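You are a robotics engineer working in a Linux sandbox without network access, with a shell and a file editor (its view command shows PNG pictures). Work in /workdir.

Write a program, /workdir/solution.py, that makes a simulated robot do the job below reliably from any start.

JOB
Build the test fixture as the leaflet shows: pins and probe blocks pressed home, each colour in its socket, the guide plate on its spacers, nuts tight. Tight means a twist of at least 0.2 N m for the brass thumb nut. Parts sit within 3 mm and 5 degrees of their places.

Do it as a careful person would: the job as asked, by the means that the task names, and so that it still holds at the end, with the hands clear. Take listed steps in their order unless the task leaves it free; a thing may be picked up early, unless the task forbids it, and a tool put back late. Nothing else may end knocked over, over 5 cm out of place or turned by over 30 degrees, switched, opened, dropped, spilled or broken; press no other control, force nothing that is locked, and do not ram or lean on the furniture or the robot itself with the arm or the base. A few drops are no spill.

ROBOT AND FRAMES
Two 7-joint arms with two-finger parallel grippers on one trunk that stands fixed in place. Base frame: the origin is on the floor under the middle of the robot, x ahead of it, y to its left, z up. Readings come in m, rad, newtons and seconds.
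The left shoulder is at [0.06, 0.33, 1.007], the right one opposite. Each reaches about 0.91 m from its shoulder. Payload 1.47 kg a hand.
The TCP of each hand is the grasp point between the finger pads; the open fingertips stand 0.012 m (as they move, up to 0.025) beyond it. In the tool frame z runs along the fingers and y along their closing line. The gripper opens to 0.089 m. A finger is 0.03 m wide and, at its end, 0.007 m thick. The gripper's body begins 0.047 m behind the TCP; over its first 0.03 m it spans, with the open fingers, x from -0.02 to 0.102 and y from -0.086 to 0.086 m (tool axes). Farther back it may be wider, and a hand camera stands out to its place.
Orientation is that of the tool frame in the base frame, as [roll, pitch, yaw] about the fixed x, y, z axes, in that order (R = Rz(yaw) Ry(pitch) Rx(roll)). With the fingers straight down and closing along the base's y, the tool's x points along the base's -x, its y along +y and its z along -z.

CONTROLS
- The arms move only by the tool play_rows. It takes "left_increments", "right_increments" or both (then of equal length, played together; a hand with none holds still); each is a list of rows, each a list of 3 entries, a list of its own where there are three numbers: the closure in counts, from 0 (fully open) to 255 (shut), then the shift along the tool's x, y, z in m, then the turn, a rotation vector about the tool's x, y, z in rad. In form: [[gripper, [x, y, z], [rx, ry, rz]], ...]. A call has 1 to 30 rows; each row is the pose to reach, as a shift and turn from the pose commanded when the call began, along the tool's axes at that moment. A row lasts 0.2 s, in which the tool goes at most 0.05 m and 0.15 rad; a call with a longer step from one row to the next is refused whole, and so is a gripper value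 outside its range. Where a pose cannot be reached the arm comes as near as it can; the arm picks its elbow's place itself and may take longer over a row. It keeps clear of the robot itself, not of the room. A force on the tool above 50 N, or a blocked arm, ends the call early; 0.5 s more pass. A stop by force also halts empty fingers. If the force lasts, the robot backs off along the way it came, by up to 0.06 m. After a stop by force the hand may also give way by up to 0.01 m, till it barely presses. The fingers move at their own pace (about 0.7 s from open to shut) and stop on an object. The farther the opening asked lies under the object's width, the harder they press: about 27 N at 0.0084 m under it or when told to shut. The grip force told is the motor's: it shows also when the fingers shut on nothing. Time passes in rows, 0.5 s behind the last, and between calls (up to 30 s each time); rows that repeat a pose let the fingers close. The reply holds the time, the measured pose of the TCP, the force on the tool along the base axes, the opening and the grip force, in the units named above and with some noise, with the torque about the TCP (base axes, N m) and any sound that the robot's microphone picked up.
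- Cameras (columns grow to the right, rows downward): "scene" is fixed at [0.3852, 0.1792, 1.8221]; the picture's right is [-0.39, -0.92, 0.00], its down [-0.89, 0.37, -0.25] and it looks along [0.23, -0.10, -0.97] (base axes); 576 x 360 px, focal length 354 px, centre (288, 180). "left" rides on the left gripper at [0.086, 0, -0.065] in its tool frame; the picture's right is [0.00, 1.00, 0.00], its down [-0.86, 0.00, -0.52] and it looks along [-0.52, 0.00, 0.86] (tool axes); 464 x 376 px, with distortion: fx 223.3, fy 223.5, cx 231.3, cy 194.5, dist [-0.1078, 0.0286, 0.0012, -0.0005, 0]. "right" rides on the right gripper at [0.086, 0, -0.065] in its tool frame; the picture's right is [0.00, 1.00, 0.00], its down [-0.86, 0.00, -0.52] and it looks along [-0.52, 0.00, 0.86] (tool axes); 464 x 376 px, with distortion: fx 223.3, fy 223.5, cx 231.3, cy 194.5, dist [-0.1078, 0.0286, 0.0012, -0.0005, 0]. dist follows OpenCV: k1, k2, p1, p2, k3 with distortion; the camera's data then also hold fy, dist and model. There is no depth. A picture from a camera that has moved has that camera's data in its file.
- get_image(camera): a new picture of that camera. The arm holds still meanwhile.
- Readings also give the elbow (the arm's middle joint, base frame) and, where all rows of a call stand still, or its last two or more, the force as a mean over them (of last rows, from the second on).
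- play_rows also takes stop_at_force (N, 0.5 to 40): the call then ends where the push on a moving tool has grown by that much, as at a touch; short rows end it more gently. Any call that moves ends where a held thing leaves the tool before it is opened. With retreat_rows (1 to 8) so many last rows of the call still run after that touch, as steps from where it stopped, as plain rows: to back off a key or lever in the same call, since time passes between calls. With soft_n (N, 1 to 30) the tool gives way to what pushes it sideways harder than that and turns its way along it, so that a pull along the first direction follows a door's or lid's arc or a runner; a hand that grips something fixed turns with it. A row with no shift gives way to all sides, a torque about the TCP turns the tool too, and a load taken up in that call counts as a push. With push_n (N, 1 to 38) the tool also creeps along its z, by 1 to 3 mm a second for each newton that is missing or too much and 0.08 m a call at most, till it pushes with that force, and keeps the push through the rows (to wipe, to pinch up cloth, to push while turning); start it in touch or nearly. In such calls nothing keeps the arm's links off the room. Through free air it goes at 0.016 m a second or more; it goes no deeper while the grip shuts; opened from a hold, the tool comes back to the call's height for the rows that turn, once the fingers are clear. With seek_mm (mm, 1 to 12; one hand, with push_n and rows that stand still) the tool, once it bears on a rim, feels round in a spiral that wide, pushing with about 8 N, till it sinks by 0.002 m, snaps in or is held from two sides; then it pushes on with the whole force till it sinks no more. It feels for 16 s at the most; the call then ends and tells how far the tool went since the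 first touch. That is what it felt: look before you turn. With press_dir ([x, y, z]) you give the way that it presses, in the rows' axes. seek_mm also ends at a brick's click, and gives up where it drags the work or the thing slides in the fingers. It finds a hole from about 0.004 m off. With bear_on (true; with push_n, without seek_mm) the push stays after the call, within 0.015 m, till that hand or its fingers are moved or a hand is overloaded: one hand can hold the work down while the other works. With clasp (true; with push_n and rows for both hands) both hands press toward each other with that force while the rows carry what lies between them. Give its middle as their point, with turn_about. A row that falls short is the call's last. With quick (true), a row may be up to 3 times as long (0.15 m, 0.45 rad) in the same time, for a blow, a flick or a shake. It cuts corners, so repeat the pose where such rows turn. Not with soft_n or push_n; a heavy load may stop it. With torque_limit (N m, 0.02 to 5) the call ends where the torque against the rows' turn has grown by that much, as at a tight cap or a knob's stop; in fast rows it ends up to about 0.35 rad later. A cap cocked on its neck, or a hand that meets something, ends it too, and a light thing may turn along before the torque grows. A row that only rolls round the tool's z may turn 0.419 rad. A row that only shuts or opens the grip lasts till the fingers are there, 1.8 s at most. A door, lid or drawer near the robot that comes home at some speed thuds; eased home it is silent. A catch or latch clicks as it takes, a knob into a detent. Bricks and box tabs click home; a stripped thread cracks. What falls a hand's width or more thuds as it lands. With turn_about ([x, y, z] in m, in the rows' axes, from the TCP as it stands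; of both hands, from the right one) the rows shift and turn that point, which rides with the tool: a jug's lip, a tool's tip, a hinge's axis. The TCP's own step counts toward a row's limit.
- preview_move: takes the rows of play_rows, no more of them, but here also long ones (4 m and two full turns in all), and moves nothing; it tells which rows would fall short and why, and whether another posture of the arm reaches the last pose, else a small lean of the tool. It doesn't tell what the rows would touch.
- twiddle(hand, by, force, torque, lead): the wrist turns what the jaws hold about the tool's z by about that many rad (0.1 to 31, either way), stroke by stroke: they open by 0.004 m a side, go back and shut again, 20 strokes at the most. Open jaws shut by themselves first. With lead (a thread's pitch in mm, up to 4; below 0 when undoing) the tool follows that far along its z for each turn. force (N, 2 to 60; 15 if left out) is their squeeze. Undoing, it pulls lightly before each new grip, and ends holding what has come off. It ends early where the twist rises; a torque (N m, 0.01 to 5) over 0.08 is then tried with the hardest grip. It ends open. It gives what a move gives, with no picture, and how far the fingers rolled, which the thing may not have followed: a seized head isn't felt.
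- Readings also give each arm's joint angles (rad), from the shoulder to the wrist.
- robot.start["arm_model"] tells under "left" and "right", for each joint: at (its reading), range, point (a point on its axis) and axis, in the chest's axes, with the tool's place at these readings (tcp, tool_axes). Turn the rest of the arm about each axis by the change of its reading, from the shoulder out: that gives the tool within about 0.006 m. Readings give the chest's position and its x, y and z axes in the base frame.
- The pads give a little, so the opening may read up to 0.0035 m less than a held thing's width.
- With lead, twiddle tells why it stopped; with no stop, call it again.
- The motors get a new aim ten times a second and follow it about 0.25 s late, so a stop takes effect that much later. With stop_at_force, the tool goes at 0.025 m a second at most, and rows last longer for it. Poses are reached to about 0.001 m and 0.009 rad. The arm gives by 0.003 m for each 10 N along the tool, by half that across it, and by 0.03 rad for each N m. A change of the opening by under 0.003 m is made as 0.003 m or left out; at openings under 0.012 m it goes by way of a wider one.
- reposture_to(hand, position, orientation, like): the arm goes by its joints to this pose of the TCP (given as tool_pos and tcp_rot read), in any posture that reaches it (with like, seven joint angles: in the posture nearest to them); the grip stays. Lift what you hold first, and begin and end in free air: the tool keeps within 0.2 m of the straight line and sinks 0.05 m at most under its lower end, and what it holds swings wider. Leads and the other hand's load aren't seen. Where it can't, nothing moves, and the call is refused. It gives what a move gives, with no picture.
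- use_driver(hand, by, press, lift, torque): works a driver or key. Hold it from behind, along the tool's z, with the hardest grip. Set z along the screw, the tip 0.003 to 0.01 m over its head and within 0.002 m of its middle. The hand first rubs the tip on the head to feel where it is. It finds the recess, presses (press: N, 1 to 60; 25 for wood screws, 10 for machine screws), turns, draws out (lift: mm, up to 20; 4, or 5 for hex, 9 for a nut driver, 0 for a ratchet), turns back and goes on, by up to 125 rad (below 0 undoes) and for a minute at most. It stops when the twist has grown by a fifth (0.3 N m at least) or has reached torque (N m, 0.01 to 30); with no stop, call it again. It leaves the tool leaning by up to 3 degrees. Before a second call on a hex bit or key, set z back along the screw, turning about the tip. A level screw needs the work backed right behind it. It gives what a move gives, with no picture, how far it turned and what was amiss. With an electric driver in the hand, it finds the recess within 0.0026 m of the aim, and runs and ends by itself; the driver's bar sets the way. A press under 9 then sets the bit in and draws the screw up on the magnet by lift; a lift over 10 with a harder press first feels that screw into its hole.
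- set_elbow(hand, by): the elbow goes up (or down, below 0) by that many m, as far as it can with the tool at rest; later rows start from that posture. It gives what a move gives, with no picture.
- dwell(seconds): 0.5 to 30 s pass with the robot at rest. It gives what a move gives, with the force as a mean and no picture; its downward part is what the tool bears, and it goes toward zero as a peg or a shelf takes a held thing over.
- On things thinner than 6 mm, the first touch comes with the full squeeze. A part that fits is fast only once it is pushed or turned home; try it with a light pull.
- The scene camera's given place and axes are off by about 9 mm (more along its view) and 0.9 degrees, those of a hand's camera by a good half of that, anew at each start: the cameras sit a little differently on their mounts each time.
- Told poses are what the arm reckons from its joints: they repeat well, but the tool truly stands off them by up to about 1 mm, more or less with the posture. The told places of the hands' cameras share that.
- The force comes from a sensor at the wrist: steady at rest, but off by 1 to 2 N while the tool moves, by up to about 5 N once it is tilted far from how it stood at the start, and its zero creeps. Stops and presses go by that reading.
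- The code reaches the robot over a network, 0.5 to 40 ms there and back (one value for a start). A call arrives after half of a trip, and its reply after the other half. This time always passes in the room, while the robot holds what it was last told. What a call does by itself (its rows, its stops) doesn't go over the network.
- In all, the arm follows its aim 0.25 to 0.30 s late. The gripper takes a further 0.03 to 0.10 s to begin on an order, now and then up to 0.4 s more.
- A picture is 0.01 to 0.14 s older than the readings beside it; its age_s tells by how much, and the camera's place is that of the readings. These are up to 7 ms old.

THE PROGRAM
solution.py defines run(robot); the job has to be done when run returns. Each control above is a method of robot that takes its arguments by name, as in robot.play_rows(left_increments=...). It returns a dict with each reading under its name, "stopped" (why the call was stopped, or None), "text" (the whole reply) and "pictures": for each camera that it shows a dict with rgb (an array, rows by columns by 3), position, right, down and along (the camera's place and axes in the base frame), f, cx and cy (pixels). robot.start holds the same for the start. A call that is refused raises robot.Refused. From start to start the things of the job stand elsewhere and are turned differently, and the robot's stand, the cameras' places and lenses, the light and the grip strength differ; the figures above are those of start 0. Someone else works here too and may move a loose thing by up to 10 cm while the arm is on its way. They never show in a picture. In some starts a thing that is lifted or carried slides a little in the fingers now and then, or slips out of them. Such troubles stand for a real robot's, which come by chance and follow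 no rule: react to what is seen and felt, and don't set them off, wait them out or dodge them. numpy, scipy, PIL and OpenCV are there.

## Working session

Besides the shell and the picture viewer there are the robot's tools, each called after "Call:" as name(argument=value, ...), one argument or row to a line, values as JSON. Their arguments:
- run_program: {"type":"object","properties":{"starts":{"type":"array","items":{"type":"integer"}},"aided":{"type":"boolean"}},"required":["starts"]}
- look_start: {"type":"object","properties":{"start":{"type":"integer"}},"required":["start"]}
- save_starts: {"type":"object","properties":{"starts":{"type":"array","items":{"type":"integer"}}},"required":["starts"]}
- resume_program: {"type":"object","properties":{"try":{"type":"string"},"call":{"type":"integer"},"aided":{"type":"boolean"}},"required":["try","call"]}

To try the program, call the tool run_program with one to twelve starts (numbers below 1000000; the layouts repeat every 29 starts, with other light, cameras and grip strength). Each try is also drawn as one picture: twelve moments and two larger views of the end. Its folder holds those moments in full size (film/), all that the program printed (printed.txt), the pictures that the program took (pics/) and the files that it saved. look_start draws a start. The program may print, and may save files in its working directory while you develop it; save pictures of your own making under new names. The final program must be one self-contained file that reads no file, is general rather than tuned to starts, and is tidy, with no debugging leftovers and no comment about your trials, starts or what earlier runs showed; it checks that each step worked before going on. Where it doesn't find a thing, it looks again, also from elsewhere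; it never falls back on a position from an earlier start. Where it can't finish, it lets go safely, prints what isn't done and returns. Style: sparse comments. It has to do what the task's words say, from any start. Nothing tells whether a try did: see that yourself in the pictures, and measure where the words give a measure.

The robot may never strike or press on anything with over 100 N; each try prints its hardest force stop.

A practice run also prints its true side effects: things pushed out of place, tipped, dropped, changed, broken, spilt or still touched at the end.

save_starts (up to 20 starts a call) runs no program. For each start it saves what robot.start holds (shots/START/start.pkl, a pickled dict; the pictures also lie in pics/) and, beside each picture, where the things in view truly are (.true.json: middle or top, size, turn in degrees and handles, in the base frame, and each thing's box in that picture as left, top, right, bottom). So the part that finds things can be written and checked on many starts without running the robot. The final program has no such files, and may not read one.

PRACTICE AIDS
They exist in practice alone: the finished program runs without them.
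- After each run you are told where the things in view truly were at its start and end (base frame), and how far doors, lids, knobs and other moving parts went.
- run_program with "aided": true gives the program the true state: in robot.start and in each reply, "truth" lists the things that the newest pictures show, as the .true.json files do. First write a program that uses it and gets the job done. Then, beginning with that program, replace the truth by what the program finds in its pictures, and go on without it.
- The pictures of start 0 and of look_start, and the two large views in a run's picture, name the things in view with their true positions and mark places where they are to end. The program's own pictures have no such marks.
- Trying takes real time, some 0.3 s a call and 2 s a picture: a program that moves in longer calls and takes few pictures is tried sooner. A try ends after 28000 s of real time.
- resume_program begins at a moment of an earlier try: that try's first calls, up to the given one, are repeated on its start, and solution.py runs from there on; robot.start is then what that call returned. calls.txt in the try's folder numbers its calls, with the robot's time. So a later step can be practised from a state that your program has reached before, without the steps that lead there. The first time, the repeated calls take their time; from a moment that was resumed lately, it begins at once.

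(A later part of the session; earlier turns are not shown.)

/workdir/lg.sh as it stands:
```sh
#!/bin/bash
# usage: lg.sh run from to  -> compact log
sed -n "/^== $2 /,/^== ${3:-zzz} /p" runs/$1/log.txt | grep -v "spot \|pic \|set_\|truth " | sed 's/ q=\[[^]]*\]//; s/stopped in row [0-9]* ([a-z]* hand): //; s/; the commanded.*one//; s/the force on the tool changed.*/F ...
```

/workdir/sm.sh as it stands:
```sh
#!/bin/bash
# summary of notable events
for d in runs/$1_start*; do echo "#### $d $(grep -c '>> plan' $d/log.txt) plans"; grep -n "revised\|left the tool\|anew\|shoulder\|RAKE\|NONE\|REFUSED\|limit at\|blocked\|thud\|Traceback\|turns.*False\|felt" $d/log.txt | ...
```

Call:
run_program(
  starts=[89,107,114,99,110,104],
  aided=true,
)

```text
start 89: the program ran to its end; ended at 1901 s after 973 calls; force stops 0; side effects: none; picture: runs/041_start89/film.png
truly, at the start (base frame, m): green guide plate middle [0.75, 0.286, 0.784], turned -90.0 degrees; white spacer middle [0.645, 0.394, 0.774], turned -109.0 degrees; white spacer middle [0.588, 0.06, 0.774], turned 89.0 degrees; white spacer middle [0.587, 0.142, 0.774], turned -132.0 degrees; white spacer middle [0.565, 0.332, 0.774], turned 100.0 degrees; blue probe block middle [0.64, -0.265, 0.767], turned 42.0 degrees; red probe block middle [0.631, -0.158, 0.767], turned -14.0 degrees; blue probe block middle [0.554, -0.312, 0.767], turned 30.0 degrees; yellow probe block middle [0.579, -0.151, 0.767], turned -70.0 degrees; blue probe block middle [0.647, -0.325, 0.767], turned -56.0 degrees; red probe block middle [0.84, -0.141, 0.766], turned 5.0 degrees; red probe block middle [0.665, -0.183, 0.767], turned -164.0 degrees; yellow probe block middle [0.575, -0.072, 0.767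], turned -11.0 degrees; yellow probe block middle [0.579, -0.22, 0.767], turned -175.0 degrees; tooling pin middle [0.816, -0.22, 0.765], turned -39.0 degrees; tooling pin middle [0.534, -0.028, 0.765], turned -1.0 degrees
truly, at the end (base frame, m): green guide plate middle [0.696, 0.03, 0.85], turned -90.0 degrees; white spacer middle [0.638, 0.121, 0.82], turned -102.0 degrees; white spacer middle [0.753, 0.122, 0.82], turned 101.0 degrees; blue probe block middle [0.735, 0.072, 0.824], turned -91.0 degrees; blue probe block middle [0.695, 0.03, 0.824], turned -91.0 degrees; yellow probe block middle [0.655, 0.03, 0.825], turned -92.0 degrees; blue probe block middle [0.735, -0.012, 0.825], turned -92.0 degrees; red probe block middle [0.655, 0.071, 0.825], turned -180.0 degrees; red probe block middle [0.695, -0.012, 0.824], turned -91.0 degrees; yellow probe block middle [0.695, 0.072, 0.825], turned -90.0 degrees; yellow probe block middle [0.655, -0.012, 0.824], turned -1.0 degrees; tooling pin middle [0.675, -0.04, 0.828], turned -69.0 degrees; tooling pin middle [0.716, 0.1, 0.828], turned 103.0 degrees; brass thumb nut middle [0.638, -0.062, 0.85], turned -55.0 degrees; brass thumb nut middle [0.639, 0.122, 0.85], turned 6.0 degrees; brass thumb nut middle [0.752, -0.063, 0.85], turned 134.0 degrees
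The fixture is built.
t 1901 real 2898 cpu 245

start 107: the program ran to its end; ended at 2429 s after 1419 calls; force stops 0; side effects: none; picture: runs/041_start107/film.png
truly, at the start (base frame, m): green guide plate middle [0.75, 0.236, 0.784], turned -90.0 degrees; white spacer middle [0.607, 0.311, 0.774], turned 11.0 degrees; white spacer middle [0.533, 0.175, 0.774], turned -91.0 degrees; white spacer middle [0.507, 0.366, 0.766], turned 146.0 degrees; white spacer middle [0.804, -0.062, 0.774], turned -177.0 degrees; blue probe block middle [0.83, -0.025, 0.767], turned 171.0 degrees; red probe block middle [0.749, -0.176, 0.767], turned 34.0 degrees; blue probe block middle [0.718, -0.237, 0.767], turned -40.0 degrees; yellow probe block middle [0.56, -0.007, 0.767], turned -144.0 degrees; blue probe block middle [0.588, -0.185, 0.767], turned -95.0 degrees; red probe block middle [0.562, -0.128, 0.767], turned -53.0 degrees; red probe block middle [0.563, -0.41, 0.759], turned -111.0 degrees; yellow probe block middle [0.498, 0.017, 0.762], turned -135.0 degrees; yellow probe block middle [0.523, -0.303, 0.767], turned 168.0 degrees; tooling pin middle [0.838, -0.267, 0.765], turned -142.0 degrees; tooling pin middle [0.69, -0.311, 0.765], turned 74.0 degrees
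truly, at the end (base frame, m): green guide plate middle [0.693, -0.021, 0.85], turned -90.0 degrees; blue probe block middle [0.734, 0.022, 0.825], turned 90.0 degrees; red probe block middle [0.694, -0.062, 0.824], turned -90.0 degrees; blue probe block middle [0.734, -0.062, 0.825], turned -90.0 degrees; yellow probe block middle [0.694, 0.022, 0.825], turned 91.0 degrees; blue probe block middle [0.694, -0.02, 0.824], turned -91.0 degrees; red probe block middle [0.734, -0.02, 0.825], turned -91.0 degrees; red probe block middle [0.654, 0.022, 0.824], turned 0.0 degrees; yellow probe block middle [0.653, -0.02, 0.825], turned 90.0 degrees; yellow probe block middle [0.654, -0.062, 0.824], turned 180.0 degrees; brass thumb nut middle [0.637, 0.072, 0.85], turned -6.0 degrees; brass thumb nut middle [0.751, -0.112, 0.85], turned 73.0 degrees; brass thumb nut middle [0.637, -0.112, 0.85], turned 113.0 degrees
Stopped: no loose nut was found. Not done: nut.
t 2429 real 3561 cpu 572

start 114: the program ran to its end; ended at 1910 s after 1097 calls; force stops 0; side effects: none; picture: runs/041_start114/film.png
truly, at the start (base frame, m): green guide plate middle [0.75, 0.136, 0.784], turned -90.0 degrees; white spacer middle [0.578, -0.021, 0.774], turned 27.0 degrees; white spacer middle [0.58, 0.067, 0.774], turned 106.0 degrees; white spacer middle [0.526, -0.172, 0.774], turned 76.0 degrees; white spacer middle [0.523, 0.097, 0.774], turned -170.0 degrees; blue probe block middle [0.494, -0.391, 0.759], turned 166.0 degrees; red probe block middle [0.82, -0.124, 0.767], turned 20.0 degrees; blue probe block middle [0.77, -0.477, 0.767], turned -101.0 degrees; yellow probe block middle [0.506, -0.336, 0.761], turned -157.0 degrees; blue probe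 block middle [0.719, -0.495, 0.765], turned -90.0 degrees; red probe block middle [0.539, -0.494, 0.766], turned -90.0 degrees; red probe block middle [0.857, -0.437, 0.759], turned 126.0 degrees; yellow probe block middle [0.579, -0.087, 0.767], turned -104.0 degrees; yellow probe block middle [0.558, -0.352, 0.767], turned 67.0 degrees; tooling pin middle [0.678, -0.473, 0.765], turned 43.0 degrees; tooling pin middle [0.631, -0.289, 0.765], turned -8.0 degrees
truly, at the end (base frame, m): green guide plate middle [0.695, -0.121, 0.85], turned -90.0 degrees; white spacer middle [0.638, -0.027, 0.82], turned 25.0 degrees; blue probe block middle [0.734, -0.078, 0.825], turned -1.0 degrees; yellow probe block middle [0.654, -0.12, 0.825], turned -91.0 degrees; blue probe block middle [0.695, -0.12, 0.824], turned -89.0 degrees; red probe block middle [0.655, -0.078, 0.824], turned -90.0 degrees; yellow probe block middle [0.694, -0.078, 0.825], turned -89.0 degrees; yellow probe block middle [0.654, -0.162, 0.825], turned -89.0 degrees; tooling pin middle [0.714, -0.05, 0.828], turned 83.0 degrees; brass thumb nut middle [0.637, -0.028, 0.85], turned 107.0 degrees; brass thumb nut middle [0.638, -0.212, 0.85], turned -137.0 degrees; brass thumb nut middle [0.752, -0.212, 0.85], turned -11.0 degrees; brass thumb nut middle [0.751, -0.028, 0.85], turned -97.0 degrees
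The fixture is built.
t 1910 real 2847 cpu 336

start 99: the program ran to its end; ended at 2409 s after 1325 calls; force stops 0; side effects: none; picture: runs/041_start99/film.png
truly, at the start (base frame, m): green guide plate middle [0.7, 0.186, 0.784], turned -90.0 degrees; white spacer middle [0.555, 0.321, 0.766], turned -2.0 degrees; white spacer middle [0.466, 0.317, 0.766], turned 109.0 degrees; white spacer middle [0.508, 0.163, 0.774], turned -166.0 degrees; white spacer middle [0.474, 0.245, 0.774], turned -111.0 degrees; blue probe block middle [0.463, -0.255, 0.767], turned 165.0 degrees; red probe block middle [0.592, -0.362, 0.767], turned -161.0 degrees; blue probe block middle [0.572, -0.255, 0.767], turned -72.0 degrees; yellow probe block middle [0.623, -0.207, 0.767], turned 36.0 degrees; blue probe block middle [0.672, -0.226, 0.767], turned 158.0 degrees; red probe block middle [0.78, -0.166, 0.767], turned -120.0 degrees; red probe block middle [0.72, -0.425, 0.767], turned -13.0 degrees; yellow probe block middle [0.803, -0.404, 0.759], turned 70.0 degrees; yellow probe block middle [0.6, -0.45, 0.763], turned -58.0 degrees; tooling pin middle [0.631, -0.288, 0.765], turned 141.0 degrees; tooling pin middle [0.508, -0.298, 0.765], turned 7.0 degrees
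truly, at the end (base frame, m): green guide plate middle [0.646, -0.069, 0.85], turned -90.0 degrees; white spacer middle [0.588, 0.022, 0.82], turned -2.0 degrees; white spacer middle [0.703, 0.023, 0.82], turned 140.0 degrees; white spacer middle [0.703, -0.162, 0.82], turned -166.0 degrees; blue probe block middle [0.645, -0.07, 0.825], turned -90.0 degrees; yellow probe block middle [0.645, -0.028, 0.825], turned -90.0 degrees; blue probe block middle [0.685, -0.028, 0.825], turned 0.0 degrees; yellow probe block middle [0.605, -0.07, 0.824], turned -91.0 degrees; yellow probe block middle [0.605, -0.112, 0.825], turned 1.0 degrees; tooling pin middle [0.665, 0.0, 0.828], turned 101.0 degrees; tooling pin middle [0.625, -0.14, 0.828], turned -67.0 degrees; brass thumb nut middle [0.588, -0.162, 0.85], turned 160.0 degrees; brass thumb nut middle [0.588, 0.022, 0.85], turned -36.0 degrees; brass thumb nut middle [0.702, -0.162, 0.85], turned -45.0 degrees; brass thumb nut middle [0.702, 0.023, 0.85], turned 147.0 degrees
Stopped: a nut could not be fitted. Not done: nut.
t 2409 real 3604 cpu 382

start 110: the program ran to its end; ended at 1892 s after 1102 calls; force stops 0; side effects: none; picture: runs/041_start110/film.png
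truly, at the start (base frame, m): green guide plate middle [0.7, 0.236, 0.784], turned -90.0 degrees; white spacer middle [0.652, 0.371, 0.766], turned -33.0 degrees; white spacer middle [0.465, 0.366, 0.766], turned -20.0 degrees; white spacer middle [0.478, 0.267, 0.774], turned 180.0 degrees; white spacer middle [0.475, 0.145, 0.774], turned 20.0 degrees; blue probe block middle [0.706, -0.322, 0.767], turned -133.0 degrees; red probe block middle [0.448, -0.025, 0.759], turned -157.0 degrees; blue probe block middle [0.541, -0.171, 0.767], turned -131.0 degrees; yellow probe block middle [0.487, -0.173, 0.767], turned -166.0 degrees; blue probe block middle [0.799, -0.326, 0.762], turned 0.0 degrees; red probe block middle [0.473, -0.266, 0.767], turned -105.0 degrees; red probe block middle [0.755, -0.118, 0.767], turned 129.0 degrees; yellow probe block middle [0.513, -0.054, 0.767], turned -8.0 degrees; yellow probe block middle [0.54, -0.401, 0.761], turned -154.0 degrees; tooling pin middle [0.77, -0.03, 0.765], turned 136.0 degrees; tooling pin middle [0.782, -0.365, 0.765], turned 112.0 degrees
truly, at the end (base frame, m): green guide plate middle [0.646, -0.02, 0.85], turned -90.0 degrees; white spacer middle [0.703, 0.072, 0.82], turned -32.0 degrees; white spacer middle [0.589, 0.072, 0.82], turned -21.0 degrees; white spacer middle [0.587, -0.112, 0.82], turned -180.0 degrees; blue probe block middle [0.645, -0.02, 0.824], turned -90.0 degrees; red probe block middle [0.645, -0.062, 0.824], turned -1.0 degrees; blue probe block middle [0.685, -0.062, 0.824], turned -1.0 degrees; yellow probe block middle [0.605, -0.02, 0.824], turned -91.0 degrees; blue probe block middle [0.685, 0.022, 0.825], turned -90.0 degrees; red probe block middle [0.605,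 0.022, 0.824], turned -90.0 degrees; yellow probe block middle [0.645, 0.022, 0.825], turned -92.0 degrees; yellow probe block middle [0.605, -0.062, 0.824], turned -1.0 degrees; tooling pin middle [0.665, 0.05, 0.828], turned 97.0 degrees; tooling pin middle [0.625, -0.09, 0.828], turned -85.0 degrees; brass thumb nut middle [0.702, 0.072, 0.85], turned 144.0 degrees; brass thumb nut middle [0.588, 0.072, 0.85], turned 20.0 degrees
The fixture is built.
t 1892 real 2814 cpu 308

start 104: the program ran to its end; ended at 2503 s after 1308 calls; force stops 0; side effects: none; picture: runs/041_start104/film.png
truly, at the start (base frame, m): green guide plate middle [0.6, 0.286, 0.784], turned -90.0 degrees; white spacer middle [0.369, 0.312, 0.774], turned -41.0 degrees; white spacer middle [0.433, 0.048, 0.774], turned -102.0 degrees; white spacer middle [0.544, 0.416, 0.766], turned -42.0 degrees; white spacer middle [0.345, 0.365, 0.759], turned -124.0 degrees; blue probe block middle [0.657, -0.073, 0.767], turned -57.0 degrees; red probe block middle [0.647, 0.123, 0.767], turned 37.0 degrees; blue probe block middle [0.616, -0.237, 0.767], turned 105.0 degrees; yellow probe block middle [0.548, -0.156, 0.767], turned -129.0 degrees; blue probe block middle [0.373, -0.069, 0.767], turned 44.0 degrees; red probe block middle [0.433, -0.141, 0.767], turned 102.0 degrees; red probe block middle [0.561, -0.319, 0.767], turned 149.0 degrees; yellow probe block middle [0.424, -0.273, 0.767], turned 2.0 degrees; yellow probe block middle [0.474, -0.323, 0.767], turned 62.0 degrees; tooling pin middle [0.348, -0.01, 0.758], turned 169.0 degrees; tooling pin middle [0.699, -0.251, 0.76], turned 3.0 degrees
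truly, at the end (base frame, m): green guide plate middle [0.542, 0.031, 0.85], turned -88.0 degrees; white spacer middle [0.596, 0.125, 0.82], turned 62.0 degrees; blue probe block middle [0.58, 0.075, 0.825], turned -87.0 degrees; brass thumb nut middle [0.602, -0.059, 0.85], turned -79.0 degrees; brass thumb nut middle [0.482, 0.122, 0.85], turned -122.0 degrees; brass thumb nut middle [0.488, -0.062, 0.85], turned 25.0 degrees; brass thumb nut middle [0.637, 0.129, 0.766], turned -173.0 degrees
Stopped: a nut could not be fitted. Not done: nut.
t 2503 real 3832 cpu 689
```

```bash
cd /workdir; ./sm.sh 041; grep "^== " runs/041_start{107,99,104}/log.txt | grep "== 1[5-9]"
```

```text
#### runs/041_start104 54 plans
193:   felt 5.9 [-0.   0.1]
231:  #151 t=258 r play 19  op=0.004 F=[0.1, 0.2, 0.2] stopped in row 7 (right hand): the held thing left the tool; the commanded pose is now the meas
302:   felt 7.5 [0.3 0.2]
1273:  #803 t=1191 l play 10  op=0.016 F=[0.0, 0.1, -0.7] stopped in row 4 (left hand): the held thing left the tool; the commanded pose is now the me
1385:   revised 0.0 [0.4884 0.1222 0.8565]
1468:  #934 t=1517 l play 15  op=0.0167 F=[0.1, -0.2, -0.8] stopped in row 8 (left hand): the held thing left the tool; the commanded pose is now the 
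1602:   revised 1.5 [0.6022 0.1215 0.8565]
1617:   revised 6.4 [ 0.4048 -0.085   0.7698]
1650:   revised 50.0 [0.6022 0.1215 0.8565]
1662:   revised 50.0 [0.6022 0.1215 0.8565]
1674:   revised 50.0 [0.6022 0.1215 0.8565]
1686:   revised 50.0 [0.6022 0.1215 0.8565]
1698:   revised 50.0 [0.6022 0.1215 0.8565]
1710:   revised 50.0 [0.6022 0.1215 0.8565]
1722:   revised 50.0 [0.6022 0.1215 0.8565]
1749:   revised 50.0 [0.6022 0.1215 0.8565]
1762:   revised 50.0 [0.6022 0.1215 0.8565]
1774:   revised 50.0 [0.6022 0.1215 0.8565]
1787:   revised 50.0 [0.6022 0.1215 0.8565]
1799:   revised 50.0 [0.6022 0.1215 0.8565]
1812:   revised 50.0 [0.6022 0.1215 0.8565]
1824:   revised 50.0 [0.6022 0.1215 0.8565]
1855:   revised 2.8 [0.6022 0.1215 0.8565]
1867:   revised 6.7 [ 0.4049 -0.025   0.7698]
1897:   revised 0.6 [0.6022 0.1215 0.8565]
1926:>> plan nut [ 92.  99. -38.] NONE
1937:>> plan nut [ 91.  99. -37.] NONE
1948:>> plan nut [ 91.  99. -37.] NONE
1958:>> plan nut [ 91.  99. -37.] NONE
1968:>> plan nut [ 91.  99. -37.] NONE
1978:>> plan nut [ 91.  99. -37.] NONE
1988:>> plan nut [ 91.  99. -37.] NONE
1998:>> plan nut [ 91.  99. -37.] NONE
2008:>> plan nut [ 91.  99. -37.] NONE
2018:>> plan nut [ 91.  99. -37.] NONE
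2028:>> plan nut [ 91.  99. -37.] NONE
2040:>> plan nut [ 91.  99. -37.] NONE
2051:>> plan nut [ 91.  99. -37.] NONE
2052:Traceback (most recent call last):
6.12 6.13 6.07 
#### runs/041_start107 36 plans
252:   felt 7.2 [ 0.  -0.3]
293:  #185 t=291 r play 16  op=0.0043 F=[0.1, -0.4, -0.6] stopped in row 9 (right hand): the held thing left the tool; the commanded pose is now the m
375:   felt 6.9 [0.7 0.4]
769:   fixture anew [-0.2  0.4 -0.2] [ 0.44 -0.06  0.11] 0.62 2288
1285:  #802 t=1223 l play 12  op=0.0163 F=[0.0, -0.2, 0.8] stopped in row 9 (left hand): the held thing left the tool; the commanded pose is now the m
1544:   revised 50.0 [0.7518 0.0721 0.8562]
1561:  #1016 t=1763 r play 2  op=0.0248 F=[3.9, 2.1, -12.9] stopped in row 2 (right hand): the arm was blocked; the commanded pose is now the measured
1562:   revised 50.0 [0.7518 0.0721 0.8562]
1581:   revised 50.0 [0.7518 0.0721 0.8562]
1597:  #1042 t=1807 r play 2  op=0.0248 F=[3.0, 1.7, -12.6] stopped in row 2 (right hand): the arm was blocked; the commanded pose is now the measured
1598:   revised 50.0 [0.7518 0.0721 0.8562]
1614:   revised 50.0 [0.7518 0.0721 0.8562]
1631:  #1066 t=1846 r play 2  op=0.0248 F=[3.8, 3.5, -12.7] stopped in row 2 (right hand): the arm was blocked; the commanded pose is now the measured
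1632:   revised 50.0 [0.7518 0.0721 0.8562]
1661:   revised 50.0 [0.7518 0.0721 0.8562]
1689:  #1113 t=1911 r play 1  op=0.0151 F=[0.5, -1.2, 0.8] stopped in row 1 (right hand): the held thing left the tool; the commanded pose is now the 
1720:  #1133 t=1952 r play 27  op=0.0161 F=[0.7, -0.2, -0.6] stopped in row 9 (right hand): the held thing left the tool; the commanded pose is now th
1721:  #1134 t=1954 r play 3  op=0.0161 F=[1.2, -0.4, -0.3]  thud, thud, thud
2141:Traceback (most recent call last):
6.08 6.05 6.1 
#### runs/041_start110 34 plans
240:   felt 6.6 [-0.6 -1.2]
351:   felt 6.3 [ 0.6 -0.1]
1407:   revised 1.0 [0.5884 0.0708 0.8566]
6.05 6.1 6.13 6.1 0.4 0.08 0.4 0.08 
#### runs/041_start114 33 plans
200:   felt 7.1 [ 0.2 -0.2]
311:   felt 7.7 [0.1 0.2]
6.22 6.08 6.13 6.11 0.08 0.08 0.08 0.08 
#### runs/041_start89 29 plans
249:   felt 7.8 [-0.1  0.3]
665:  #417 t=647 r play 2  op=0.0125 F=[0.6, 0.5, 0.7] stopped in row 2 (right hand): the held thing left the tool; the commanded pose is now the meas
666:   shoulder 1.2 1
6.33 6.07 6.06 6.23 0.08 0.08 0.08 0.08 
#### runs/041_start99 42 plans
280:   felt 7.0 [-0.4 -0.6]
335:   felt 6.2 [-0.3  0.2]
1187:   fixture anew [ 0.5 -0.1  0.4] [ 0.29 -0.48 -0.03] 0.61 2149
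1569:  #1014 t=1641 r play 10  op=0.016 F=[-0.6, -0.2, -0.3] stopped in row 7 (right hand): the held thing left the tool; the commanded pose is now th
1670:   turns 0.0 False
1749:   turns 11.11 False
1776:   revised 0.1 [0.7027 0.022  0.8563]
1822:   revised 2.1 [0.7027 0.022  0.8563]
1843:   revised 4.1 [0.7027 0.022  0.8563]
1865:   revised 6.1 [0.7027 0.022  0.8563]
1882:   revised 8.1 [0.7027 0.022  0.8563]
1900:   revised 10.1 [0.7027 0.022  0.8563]
1916:   revised 12.1 [0.7027 0.022  0.8563]
1930:   revised 14.2 [0.7027 0.022  0.8563]
1977:   turns 0.0 False
1978:Traceback (most recent call last):
6.03 6.06 6.08 0.0 11.11 0.0 
runs/041_start107/log.txt:== 15 call 763 t=1158 real=1797
runs/041_start107/log.txt:== 16 call 788 t=1202 real=1875
runs/041_start107/log.txt:== 17 call 882 t=1455 real=2207
runs/041_start107/log.txt:== 18 call 932 t=1575 real=2359
runs/041_start107/log.txt:== 19 call 986 t=1705 real=2542
runs/041_start99/log.txt:== 15 call 799 t=1177 real=1831
runs/041_start99/log.txt:== 16 call 825 t=1208 real=1863
runs/041_start99/log.txt:== 17 call 881 t=1349 real=2052
runs/041_start99/log.txt:== 18 call 939 t=1480 real=2202
runs/041_start99/log.txt:== 19 call 985 t=1592 real=2338
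runs/041_start104/log.txt:== 15 call 766 t=1139 real=1777
runs/041_start104/log.txt:== 16 call 788 t=1164 real=1806
runs/041_start104/log.txt:== 17 call 858 t=1335 real=2037
runs/041_start104/log.txt:== 18 call 911 t=1473 real=2213
runs/041_start104/log.txt:== 19 call 989 t=1652 real=2455
```

```bash
cd /workdir; W=260 ./lg.sh 041_start107 16 | grep -v "fixture \[" | head -70
```

```text
== 16 call 788 t=1202 real=1875
   seen [('nut', [-115.0, 110.0, -37.0], 0.65)]
>> plan nut [-115.  110.  -37.] lG0.6[a40 x-10 d4]
   confirm nut [-0.8 -0.3  1. ] [-1.   0.8  0. ] 0.5
   approach off [-0.8 -0.1  0.2]
   seen [('nut', [-58.0, 44.0, 46.0], 0.54)]
   seen [('nut', [-59.0, 44.0, 47.0], 0.44)]
   seen []
>> plan nut [-59.  44.  47.] rG0.8[a10 x-4 d5]
   confirm nut [1.4 0.1 0.4] [ 0.3  1.8 -0. ] 0.67
   approach off [-0.2  0.5 -0.6]
   in hand [-0.6 -0.2  0. ] [-0.3  3.4 -0. ] 0.71
   lowered 1.7 [ 0.5 -0.1]
   pressed 1.7 [ 0.5 -0.1] 0
   confirm nut [0.5 0.2 0.8] [0.3 2.  0. ] 0.63
>> stance right [12.    4.8   7.16]
   turns 6.08 True
== 17 call 882 t=1455 real=2207
   seen [('nut', [-46.0, 389.0, -46.0], 0.73)]
>> plan nut [-46. 389. -46.] lG0.0[a0 x-0 d5]
   confirm nut [-0.2  0.   0.6] [ 2.  -0.9  0. ] 0.7
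   approach off [0.6 0.1 0.2]
   in hand [-0.2  0.4  0.1] [ 2.7 -0.1 -0. ] 0.85
   lowered 0.4 [-0.8  0.4]
   pressed 0.4 [-0.8  0.4] 0
   confirm nut [-0.6 -0.   0.5] [ 2.4 -1.1  0. ] 0.64
>> stance left [0.   4.1  9.34]
   turns 6.05 True
== 18 call 932 t=1575 real=2359
   seen [('nut', [-131.0, 367.0, -37.0], 0.65)]
>> plan nut [-131.  367.  -37.] lG0.0[a-15 x1 d5]
   confirm nut [-0.3  1.4  0.3] [-1.1 -0.9  0. ] 0.64
   approach off [-0.9 -0.1 -0.4]
   in hand [ 0.3  0.1 -0. ] [ 0.   1.1 -0. ] 0.7
   lowered 0.6 [-0.2  0.7]
   pressed 0.6 [-0.2  0.7] 0
   confirm nut [-0.1  0.8  0.4] [-1.2 -0.6 -0. ] 0.67
>> stance right [0.   3.32 8.55]
   turns 6.1 True
== 19 call 986 t=1705 real=2542
   seen [('nut', [-195.0, 249.0, -42.0], 0.62)]
>> plan nut [-195.  249.  -42.] rG1.3[a60 x-2 d3]
   confirm nut [-1.2  0.   0.6] [0.4 2.4 0.4] 0.68
   approach off [ 0.7  0.2 -0.4]
   in hand [ 0.1 -0.   1.2] [ 0.7  4.4 -0.3] 0.81
   revised 50.0 [0.7518 0.0721 0.8562]
   in hand [0.1 0.  0.6] [0.2 1.2 0.2] 0.84
   lowered 4.4 [ 0.2 -0.4]
   pressed 3.1 [-1.1 -1. ] 0
   revised 50.0 [0.7518 0.0721 0.8562]
   in hand [ 0.  -0.1  0. ] [0.6 3.3 0. ] 0.82
   lowered 10.7 [ 0.3 -0.2]
   pressed 5.0 [-1.  -0.9] 0
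   revised 50.0 [0.7518 0.0721 0.8562]
   in hand [ 0.  -0.2  0.3] [0.2 1.1 0.4] 0.8
   lowered 12.3 [ 0.6 -0.4]
   pressed 5.7 [-2.3 -0.1] 0
   revised 50.0 [0.7518 0.0721 0.8562]
   in hand [-0.  -0.  -0.1] [-0.  -0.2  0. ] 0.79
   lowered 13.1 [0.1 0.4]
   pressed 6.4 [-1.  -1.1] 0
   revised 50.0 [0.7518 0.0721 0.8562]
   in hand [ 0.   0.1 -0.2] [-0.1 -0.4 -0.3] 0.79
   lowered 13.0 [-0.5 -0.2]
   pressed 6.4 [-1.9 -1.1] 0
   revised 50.0 [0.7518 0.0721 0.8562]
   in hand [-0.   0.2 -0.6] [-0.2 -1.3 -0.1] 0.79
   lowered 13.4 [-0.2 -0.7]
   pressed 6.9 [ 0.  -2.5] 0
   revised 50.0 [0.7518 0.0721 0.8562]
```

```bash
cd /workdir; V=1 W=190 ./lg.sh 041_start99 19 | sed 's/F=\[[^]]*\]//' | head -130
```

```text
== 19 call 985 t=1592 real=2338
  #986 t=1595 r play 8 p=[0.4379, 0.0345, 0.8243] op=0.0887   
  #987 t=1596 r play 1 p=[0.4383, 0.0343, 0.8245] op=0.0887   
  #988 t=1596 r play 1 p=[0.4383, 0.0343, 0.8245] op=0.0887   
  #990 t=1599 r play 8 p=[0.4453, 0.037, 0.8297] op=0.0887   
  #991 t=1599 r play 1 p=[0.4454, 0.037, 0.83] op=0.0887   
  #992 t=1600 r play 2 p=[0.447, 0.0377, 0.8282] op=0.0887   
  #993 t=1601 r play 1 p=[0.4469, 0.0377, 0.8283] op=0.0887   
   fixture [ 0.1 -0.1  0. ] [ 0.    0.   -0.18] 0.63 329
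   seen []
  #995 t=1606 r play 9 p=[0.4784, 0.0313, 0.9143] op=0.0887   
  #996 t=1607 r play 1 p=[0.4785, 0.0314, 0.9142] op=0.0887   
  #998 t=1609 r play 8 p=[0.4113, 0.064, 0.9066] op=0.0887   
  #999 t=1610 r play 1 p=[0.4112, 0.0638, 0.9064] op=0.0887   
   seen [('nut', [-115.0, 185.0, -38.0], 0.74)]
  #1001 t=1623 r play 8 p=[0.4951, 0.0885, 0.8236] op=0.0887   
  #1002 t=1624 r play 1 p=[0.4948, 0.0884, 0.8235] op=0.0887   
  #1004 t=1626 r play 8 p=[0.4988, 0.0958, 0.8285] op=0.0887   
  #1005 t=1627 r play 1 p=[0.4988, 0.0957, 0.8285] op=0.0887   
   fixture [ 0.9  0.  -0.3] [-0.   -0.    0.48] 0.66 690
   seen [('nut', [-115.0, 185.0, -38.0], 0.67)]
>> plan nut [-115.  185.  -38.] rG0.1[a10 x-0 d3]
  #1007 t=1634 r play 6 p=[0.5269, 0.1151, 0.832] op=0.0372   
  #1008 t=1634 r play 1 p=[0.5267, 0.1153, 0.8321] op=0.0372   
   confirm nut [-0.  -0.1  0.9] [-0.6  1.3 -0. ] 0.63
  #1010 t=1636 r play 2 p=[0.5267, 0.1149, 0.8188] op=0.0372   
  #1011 t=1637 r play 2 stop_at_force=5 p=[0.5264, 0.1148, 0.7868] op=0.0372   
   approach off [-0.2  0.3 -0.6]
  #1012 t=1638 r play 1 p=[0.5264, 0.1146, 0.7866] op=0.0267   
  #1013 t=1639 r play 2 p=[0.5268, 0.1153, 0.8123] op=0.0267   
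  #1014 t=1641 r play 10 p=[0.6659, 0.0403, 0.9037] op=0.016  the held thing left the tool 
  #1015 t=1643 r play 3 p=[0.6658, 0.0403, 0.9493] op=0.016   
  #1016 t=1644 r play 6 p=[0.6119, 0.0624, 0.9069] op=0.0887   
  #1017 t=1645 r play 1 p=[0.6121, 0.0621, 0.9069] op=0.0887   
  #1019 t=1649 r play 15 p=[0.609, 0.0416, 0.9066] op=0.0887   
  #1020 t=1650 r play 1 p=[0.6082, 0.0411, 0.9072] op=0.0887   
   seen [('nut', [-23.0, 161.0, -32.0], 0.42)]
  #1022 t=1658 r play 25 p=[0.587, 0.1192, 0.8299] op=0.0887   
  #1023 t=1659 r play 1 p=[0.587, 0.119, 0.8297] op=0.0887   
  #1025 t=1662 r play 10 p=[0.6165, 0.1283, 0.8338] op=0.0887   
  #1026 t=1662 r play 1 p=[0.6162, 0.1285, 0.8339] op=0.0887   
   fixture [-0.4 -0.7 -0.1] [-0.  -0.  -0.2] 0.74 447
   seen [('nut', [-20.0, 164.0, -34.0], 0.55)]
>> plan nut [-20. 164. -34.] lG3.2[a90 x-2 d4]
  #1028 t=1671 r play 19 p=[0.2289, -0.4998, 1.0577] op=0.0887   
  #1030 t=1679 l play 26 p=[0.6117, 0.1025, 0.8347] op=0.0372   
  #1031 t=1679 l play 1 p=[0.6115, 0.1023, 0.8349] op=0.0372   
  #1032 t=1680 l play 2 p=[0.613, 0.1045, 0.8328] op=0.0372   
  #1033 t=1681 l play 1 p=[0.613, 0.1044, 0.8329] op=0.0372   
   confirm nut [-1.3 -0.4  0.6] [-1.1  1.3  0.4] 0.63
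  #1035 t=1682 l play 2 p=[0.6142, 0.1019, 0.8206] op=0.0372   
  #1036 t=1684 l play 2 stop_at_force=5 p=[0.6197, 0.0958, 0.79] op=0.0372   
   approach off [0.5 0.2 0.6]
  #1037 t=1685 l play 1 p=[0.6197, 0.0958, 0.7897] op=0.0265   
  #1038 t=1686 l play 2 p=[0.6149, 0.1004, 0.8136] op=0.0265   
  #1039 t=1690 l play 17 p=[0.7027, 0.043, 0.8775] op=0.0265   
  #1040 t=1691 l play 1 p=[0.7026, 0.0431, 0.877] op=0.0265   
   in hand [-0.2  0.1 -0.2] [-1.9  2.1  0.1] 0.61
   fixture [ 0.3 -0.7  0.1] [ 0.   -0.    0.29] 0.37 327
  #1042 t=1692 l play 2 p=[0.7033, 0.0424, 0.8717] op=0.0265   
  #1043 t=1694 l play 2 stop_at_force=4 p=[0.704, 0.0425, 0.8628] op=0.0265  FORCE
   lowered 3.3 [ 1.1 -0.3]
  #1044 t=1702 l play 3 push_n=5 seek_mm=3 p=[0.7034, 0.0419, 0.8576] op=0.0265  it sank and bears again, or is held from two sides 
   pressed -1.9 [ 0.5 -0.9] 0
  #1045 t=1702 l play 1 p=[0.7034, 0.042, 0.8576] op=0.0333   
  #1046 t=1704 l play 3 p=[0.7034, 0.0419, 0.9019] op=0.0333   
  #1047 t=1704 l play 1 p=[0.7031, 0.0422, 0.9026] op=0.0333   
   confirm nut [-0.2  5.  -0.3] [ 1.  -0.7  0. ] 0.72
>> plan nut [57. 97. 53.] lG0.0[a-10 x0 d5]
  #1049 t=1714 l play 17 p=[0.7, 0.0252, 0.9214] op=0.0372   
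  #1050 t=1714 l play 1 p=[0.6999, 0.0252, 0.9212] op=0.0372   
   confirm nut [-1.6 -3.1 -0.9] [-0.6 -0.6  0. ] 0.14
  #1052 t=1716 l play 3 p=[0.6999, 0.0264, 0.9655] op=0.0372   
  #1053 t=1718 l play 8 p=[0.7161, 0.0851, 0.9028] op=0.0885   
  #1054 t=1719 l play 1 p=[0.7165, 0.0855, 0.9027] op=0.0885   
  #1056 t=1721 l play 6 p=[0.7079, 0.0483, 0.9288] op=0.0885   
  #1057 t=1721 l play 1 p=[0.708, 0.0482, 0.9288] op=0.0885   
   fixture [-0.1 -0.5  0. ] [ 0.    0.   -0.17] 0.69 400
   seen [('nut', [56.0, 95.0, 47.0], 0.29)]
>> plan nut [56. 95. 47.] lG0.7[a50 x-10 d4]
  #1059 t=1728 l play 8 p=[0.7022, 0.0291, 0.9182] op=0.0375   
  #1060 t=1729 l play 1 p=[0.7021, 0.0289, 0.9183] op=0.0375   
   confirm nut [ 1.1 -2.6  0.2] [ 1.5 -0.4  0. ] 0.48
  #1062 t=1730 l play 2 p=[0.7033, 0.0265, 0.9054] op=0.0375   
  #1063 t=1732 l play 2 stop_at_force=5 p=[0.7036, 0.0271, 0.8734] op=0.0375   
   approach off [0.2 0.8 0. ]
  #1064 t=1734 l play 1 p=[0.7034, 0.0266, 0.8733] op=0.0248   
  #1065 t=1734 l play 2 p=[0.7038, 0.0265, 0.898] op=0.0248   
  #1066 t=1736 l play 6 p=[0.7024, 0.032, 0.8962] op=0.0248   
  #1067 t=1737 l play 1 p=[0.7026, 0.032, 0.8963] op=0.0248   
   in hand [ 0.3  0.4 -0.1] [-0.2  0.3  0. ] 0.52
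   fixture [-0.6 -0.4 -0. ] [ 0.   -0.    0.13] 0.74 289
  #1069 t=1738 l play 1 p=[0.7024, 0.0313, 0.8898] op=0.0248   
  #1070 t=1739 l play 2 stop_at_force=4 p=[0.7027, 0.0318, 0.8865] op=0.0248  FORCE
   lowered 9.1 [0.4 0.3]
  #1071 t=1743 l play 3 push_n=5 seek_mm=3 p=[0.702, 0.0326, 0.8782] op=0.0248  it sank and bears again, or is held from two sides 
   pressed 0.8 [-0.3  1.1] 0
  #1072 t=1744 l play 1 p=[0.7019, 0.0325, 0.8782] op=0.0328   
  #1073 t=1746 l play 3 p=[0.7018, 0.0325, 0.9231] op=0.0328   
  #1074 t=1746 l play 1 p=[0.7018, 0.0322, 0.9232] op=0.0328   
   confirm nut [-0.5 -1.5 -0.5] [1.5 0.3 0. ] 0.45
>> stance left [6.   5.41 8.12]
  #1076 t=1751 l play 21 p=[0.701, 0.0186, 0.9228] op=0.0328   
  #1078 t=1753 l play 1 p=[0.701, 0.0187, 0.9228] op=0.0328   
   fixture [-0.5 -0.1 -0.1] [-0.    0.   -0.11] 0.57 716
  #1080 t=1755 l play 2 p=[0.7011, 0.0203, 0.902] op=0.0328   
  #1082 t=1757 l play 2 stop_at_force=6 p=[0.7013, 0.02, 0.8773] op=0.0328   
  #1083 t=1759 l play 5 p=[0.7015, 0.0198, 0.8796] op=0.018   
  #1084 t=1760 l play 1 p=[0.7013, 0.0203, 0.8771] op=0.0345   
  #1085 t=1761 l play 3 p=[0.7012, 0.0203, 0.9227] op=0.0345   
   turns 0.0 False
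  #1086 t=1763 l play 4 p=[0.6627, 0.0083, 0.9192] op=0.0887   
  #1087 t=1764 l play 1 p=[0.663, 0.0084, 0.9193] op=0.0887   
  #1089 t=1766 l play 8 p=[0.6458, 0.0049, 0.9026] op=0.0887   
  #1091 t=1768 l play 1 p=[0.6457, 0.0045, 0.9028] op=0.0887   
   fixture [ 0.1 -0.4  0. ] [-0.   -0.   -0.06] 0.42 568
   seen [('nut', [57.0, 92.0, 44.0], 0.45)]
>> stance left [6.   5.32 8.12]
  #1093 t=1773 l play 10 p=[0.7016, 0.0202, 0.9139] op=0.034   
  #1094 t=1774 l play 1 p=[0.7017, 0.0205, 0.914] op=0.034   
   fixture [-0.4 -0.1 -0.2] [-0.   0.  -0.1] 0.58 743
  #1096 t=1775 l play 3 p=[0.7014, 0.0205, 0.8934] op=0.034   
  #1097 t=1777 l play 2 stop_at_force=6 p=[0.702, 0.02, 0.8685] op=0.034   
  #1098 t=1779 l play 5 p=[0.7019, 0.0197, 0.8695] op=0.0265   
  #1099 t=1784 l play 20 torque_limit=0.13 p=[0.7032, 0.024, 0.869] op=0.0248   
  #1100 t=1790 l play 24 p=[0.7016, 0.0199, 0.87] op=0.0267   
  #1101 t=1795 l play 20 torque_limit=0.13 p=[0.7032, 0.0243, 0.87] op=0.0267   
  #1102 t=1801 l play 24 p=[0.7013, 0.0201, 0.8696] op=0.0248   
  #1103 t=1806 l play 20 torque_limit=0.13 p=[0.7033, 0.0245, 0.8702] op=0.0248   
  #1104 t=1811 l play 24 p=[0.7011, 0.0203, 0.8692] op=0.0267   
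```

```bash
cd /workdir; sed -n '1740,1985p' runs/041_start99/log.txt | grep -v "spot \|pic \|set_\|play 1 \|play [0-9]* p=" | sed 's/ q=\[[^]]*\]//; s/F=\[[^]]*\]//; s/stopped in row [0-9]* ([a-z]* hand): //; s/; the commanded.*//; s/press_dir=\[[^]]*\] //' | cut -c1-150 | head -90; grep "truth" runs/041_start99/log.txt | tail -22
```

```text
  #1150 t=2064 l twid by=0.6 lead=1.25 torque=0.25 p=[0.7026, 0.0236, 0.8716] op=0.038   
  #1152 t=2075 l play 20 torque_limit=0.13 p=[0.7035, 0.0247, 0.8705] op=0.0265   
  #1153 t=2081 l twid by=0.6 lead=1.25 torque=0.25 p=[0.7032, 0.0245, 0.8703] op=0.0395   
  #1155 t=2092 l play 20 torque_limit=0.13 p=[0.7037, 0.0242, 0.8708] op=0.0265   
  #1156 t=2098 l twid by=0.6 lead=1.25 torque=0.25 p=[0.7032, 0.0237, 0.8705] op=0.0408   
   turns 11.11 False
   fixture [-0.  -0.1 -0. ] [-0.   -0.   -0.01] 0.72 226
   seen [('nut', [57.0, 91.0, 42.0], 0.44)]
>> plan nut [57. 91. 42.] lG1.1[a15 x-13 d2]
   confirm nut [0.5 0.4 0.4] [ 0.8  3.4 -0.1] 0.68
  #1171 t=2117 l play 2 stop_at_force=5 p=[0.7058, 0.0195, 0.8712] op=0.0367   
   approach off [-0.4  0.3 -0.2]
   in hand [-0.   0.3  0. ] [ 2.5  4.4 -0. ] 0.53
   fixture [ 0.1  0.  -0.1] [-0.   0.  -0.1] 0.69 669
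   revised 0.1 [0.7027 0.022  0.8563]
   in hand [-0.   0.1  0. ] [0.8 0.5 0. ] 0.56
   fixture [-0.2 -0.  -0. ] [-0.    0.   -0.13] 0.69 623
  #1181 t=2126 l play 2 stop_at_force=4 p=[0.7055, 0.0197, 0.8766] op=0.0248   
   lowered -5.9 [ 0.  -0.5]
   pressed -5.9 [ 0.  -0.5] 0
   confirm nut [ 3.5 -2.2 -0.2] [2.1 1.6 0. ] 0.66
>> plan nut [61. 90. 53.] lG0.0[a15 x-1 d5]
   confirm nut [ 0.6 -0.8 -0.6] [-0.8  0.2  0. ] 0.67
  #1190 t=2139 l play 2 stop_at_force=5 p=[0.7025, 0.0217, 0.8754] op=0.0372   
   approach off [-0.3  0.4 -0.6]
   in hand [ 0.8 -1.2 -0. ] [0.4 2.4 0. ] 0.37
   fixture [-0.1 -0.1 -0. ] [-0.    0.    0.01] 0.7 673
  #1205 t=2152 l play 2 stop_at_force=4 p=[0.6964, 0.0266, 0.8892] op=0.0248  the force on the tool changed by as much as was asked
   lowered 13.7 [-0.2  0.8]
  #1206 t=2169 l play 3 push_n=5 seek_mm=3 p=[0.6956, 0.0237, 0.8892] op=0.0248   
   pressed 13.7 [-1.  -2.1] 0
   revised 2.1 [0.7027 0.022  0.8563]
   in hand [-0.4 -0.  -0. ] [-1.4  0.9  0. ] 0.36
   fixture [ 0.  -0.1  0. ] [-0.    0.   -0.03] 0.71 640
  #1223 t=2184 l play 2 stop_at_force=4 p=[0.6951, 0.0244, 0.8889] op=0.0248  the force on the tool changed by as much as was asked
   lowered 13.4 [-1.   0.7]
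  #1224 t=2201 l play 3 push_n=5 seek_mm=3 p=[0.6955, 0.0204, 0.889] op=0.0248   
   pressed 13.5 [-0.6 -3.3] 0
   revised 4.1 [0.7027 0.022  0.8563]
   in hand [-0.1  0.1 -0. ] [-0.8  0.6  0. ] 0.41
   fixture [ 0.2 -0.6  0. ] [ 0.   -0.   -0.12] 0.72 703
  #1238 t=2213 l play 2 stop_at_force=4 p=[0.6974, 0.0262, 0.8889] op=0.0248  the force on the tool changed by as much as was asked
   lowered 13.4 [-0.2 -0.2]
  #1239 t=2230 l play 3 push_n=5 seek_mm=3 p=[0.6943, 0.026, 0.8887] op=0.0248   
   pressed 13.2 [-3.3 -0.4] 0
   revised 6.1 [0.7027 0.022  0.8563]
   in hand [-0.1  0.   0. ] [-0.4  0.2  0. ] 0.43
   fixture [-0.   2.2  0. ] [-0.    0.    0.03] 0.71 672
  #1252 t=2242 l play 2 stop_at_force=4 p=[0.6961, 0.0211, 0.8889] op=0.0248  the force on the tool changed by as much as was asked
   lowered 13.4 [-0.  -0.2]
  #1253 t=2259 l play 3 push_n=5 seek_mm=3 p=[0.6968, 0.0176, 0.8884] op=0.0248   
   pressed 12.9 [ 0.7 -3.7] 0
   revised 8.1 [0.7027 0.022  0.8563]
   in hand [ 0.   0.1 -0. ] [-0.7 -0.   0. ] 0.4
   fixture [-0.3  0.3 -0. ] [-0.    0.   -0.13] 0.56 541
  #1265 t=2274 l play 2 stop_at_force=4 p=[0.6979, 0.0274, 0.8888] op=0.0248  the force on the tool changed by as much as was asked
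   lowered 13.2 [-0.8  0.3]
  #1266 t=2291 l play 3 push_n=5 seek_mm=3 p=[0.6957, 0.0273, 0.8886] op=0.0248   
   pressed 13.0 [-3.   0.2] 0
   revised 10.1 [0.7027 0.022  0.8563]
   in hand [-0.   0.1 -0. ] [ 0.5 -0.3 -0. ] 0.47
   fixture [-0.3 -0.7 -0.3] [ 0.    0.   -0.12] 0.71 654
  #1274 t=2304 l play 2 stop_at_force=4 p=[0.6963, 0.0187, 0.8883] op=0.0248  the force on the tool changed by as much as was asked
   lowered 12.7 [-0.4 -0.9]
  #1275 t=2321 l play 3 push_n=5 seek_mm=3 p=[0.6957, 0.0171, 0.8884] op=0.0248   
   pressed 12.8 [-1.  -2.5] 0
   revised 12.1 [0.7027 0.022  0.8563]
   in hand [-0.1  0.2 -0. ] [-0.9  0.3  0. ] 0.42
   fixture [-1.9 -0.4 -0. ] [ 0.    0.   -0.11] 0.83 250
  #1283 t=2334 l play 2 stop_at_force=4 p=[0.7001, 0.0277, 0.8884] op=0.0248  the force on the tool changed by as much as was asked
   lowered 12.8 [-0.   0.1]
  #1284 t=2351 l play 3 push_n=5 seek_mm=3 p=[0.7031, 0.0268, 0.8885] op=0.0248   
   pressed 12.9 [ 3.  -0.8] 0
   revised 14.2 [0.7027 0.022  0.8563]
  #1290 t=2362 l play 2 stop_at_force=4 p=[0.7009, 0.0205, 0.8754] op=0.0248  the force on the tool changed by as much as was asked
   lowered -0.2 [-0.1 -0.6]
   confirm nut [-0.4  0.4 -0.1] [-0.5  0.4  0. ] 0.67
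>> plan nut [61. 89. 53.] lG0.2[a40 x-6 d7]
   confirm nut [-3.5  1.4 -0.1] [ 0.9  0.3 -0. ] 0.47
  #1300 t=2378 l play 2 stop_at_force=5 p=[0.7027, 0.0277, 0.8732] op=0.0372   
   approach off [-0.1  0.4 -0.1]
   in hand [-0.   0.4 -0. ] [ 2.9  0.1 -0. ] 0.41
   fixture [ 0.4 -0.1  0. ] [-0.   -0.   -0.04] 0.77 214
  #1307 t=2384 l play 2 stop_at_force=4 p=[0.7029, 0.0291, 0.8733] op=0.0265  the force on the tool changed by as much as was asked
   lowered 0.3 [ 0.2 -0.8]
   pressed 0.3 [ 0.2 -0.8] 0
   confirm nut [ 0.3 -1.   0.1] [-1.8  0.  -0. ] 0.47
>> stance left [6.   5.41 8.12]
   fixture [-0.2  0.  -0.1] [-0.    0.   -0.06] 0.56 716
  #1318 t=2397 l play 2 stop_at_force=6 p=[0.7018, 0.0198, 0.8782] op=0.0335   
      truth confirm [-1.   0.6  1.2] tilt 1 vs 0
      truth confirm [-1.1  0.9  0. ] tilt 79 vs 81
      truth hand [-1.3  0.7  0.5] tilt 3 vs 0
      truth confirm [-1.2  1.2  1.2] tilt 0 vs 0
      truth confirm [-0.4  0.3  1.2] tilt 0 vs 0
      truth hand [-0.3 -0.5  0.2] tilt 0 vs 0
      truth confirm [-0.7  0.4  2.2] tilt 1 vs 0
      truth confirm [-0.6  0.3  0.3] tilt 0 vs 0
      truth hand [-2.   0.7  1.6] tilt 0 vs 0
      truth confirm [-0.1  0.3  0.7] tilt 0 vs 0
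      truth confirm [-0.8  0.5  0.8] tilt 0 vs 0
      truth hand [-0.7  0.4  0.1] tilt 0 vs 0
      truth confirm [-0.3  0.7  0.7] tilt 0 vs 0
      truth confirm [-0.7  0.5  0.7] tilt 0 vs 0
      truth hand [-0.4  0.1  0.8] tilt 0 vs 0
      truth confirm [-0.   0.3  0.7] tilt 0 vs 0
      truth confirm [-0.1 -0.3  0.9] tilt 0 vs 0
      truth hand [-0.5  0.8  1.7] tilt 1 vs 1
      truth confirm [0.7 0.1 0.7] tilt 0 vs 0
      truth confirm [-0.4 -0.1  0.7] tilt 0 vs 0
      truth hand [-0.2  0.7  0.4] tilt 1 vs 0
      truth confirm [0.7 0.1 0.7] tilt 0 vs 0
```

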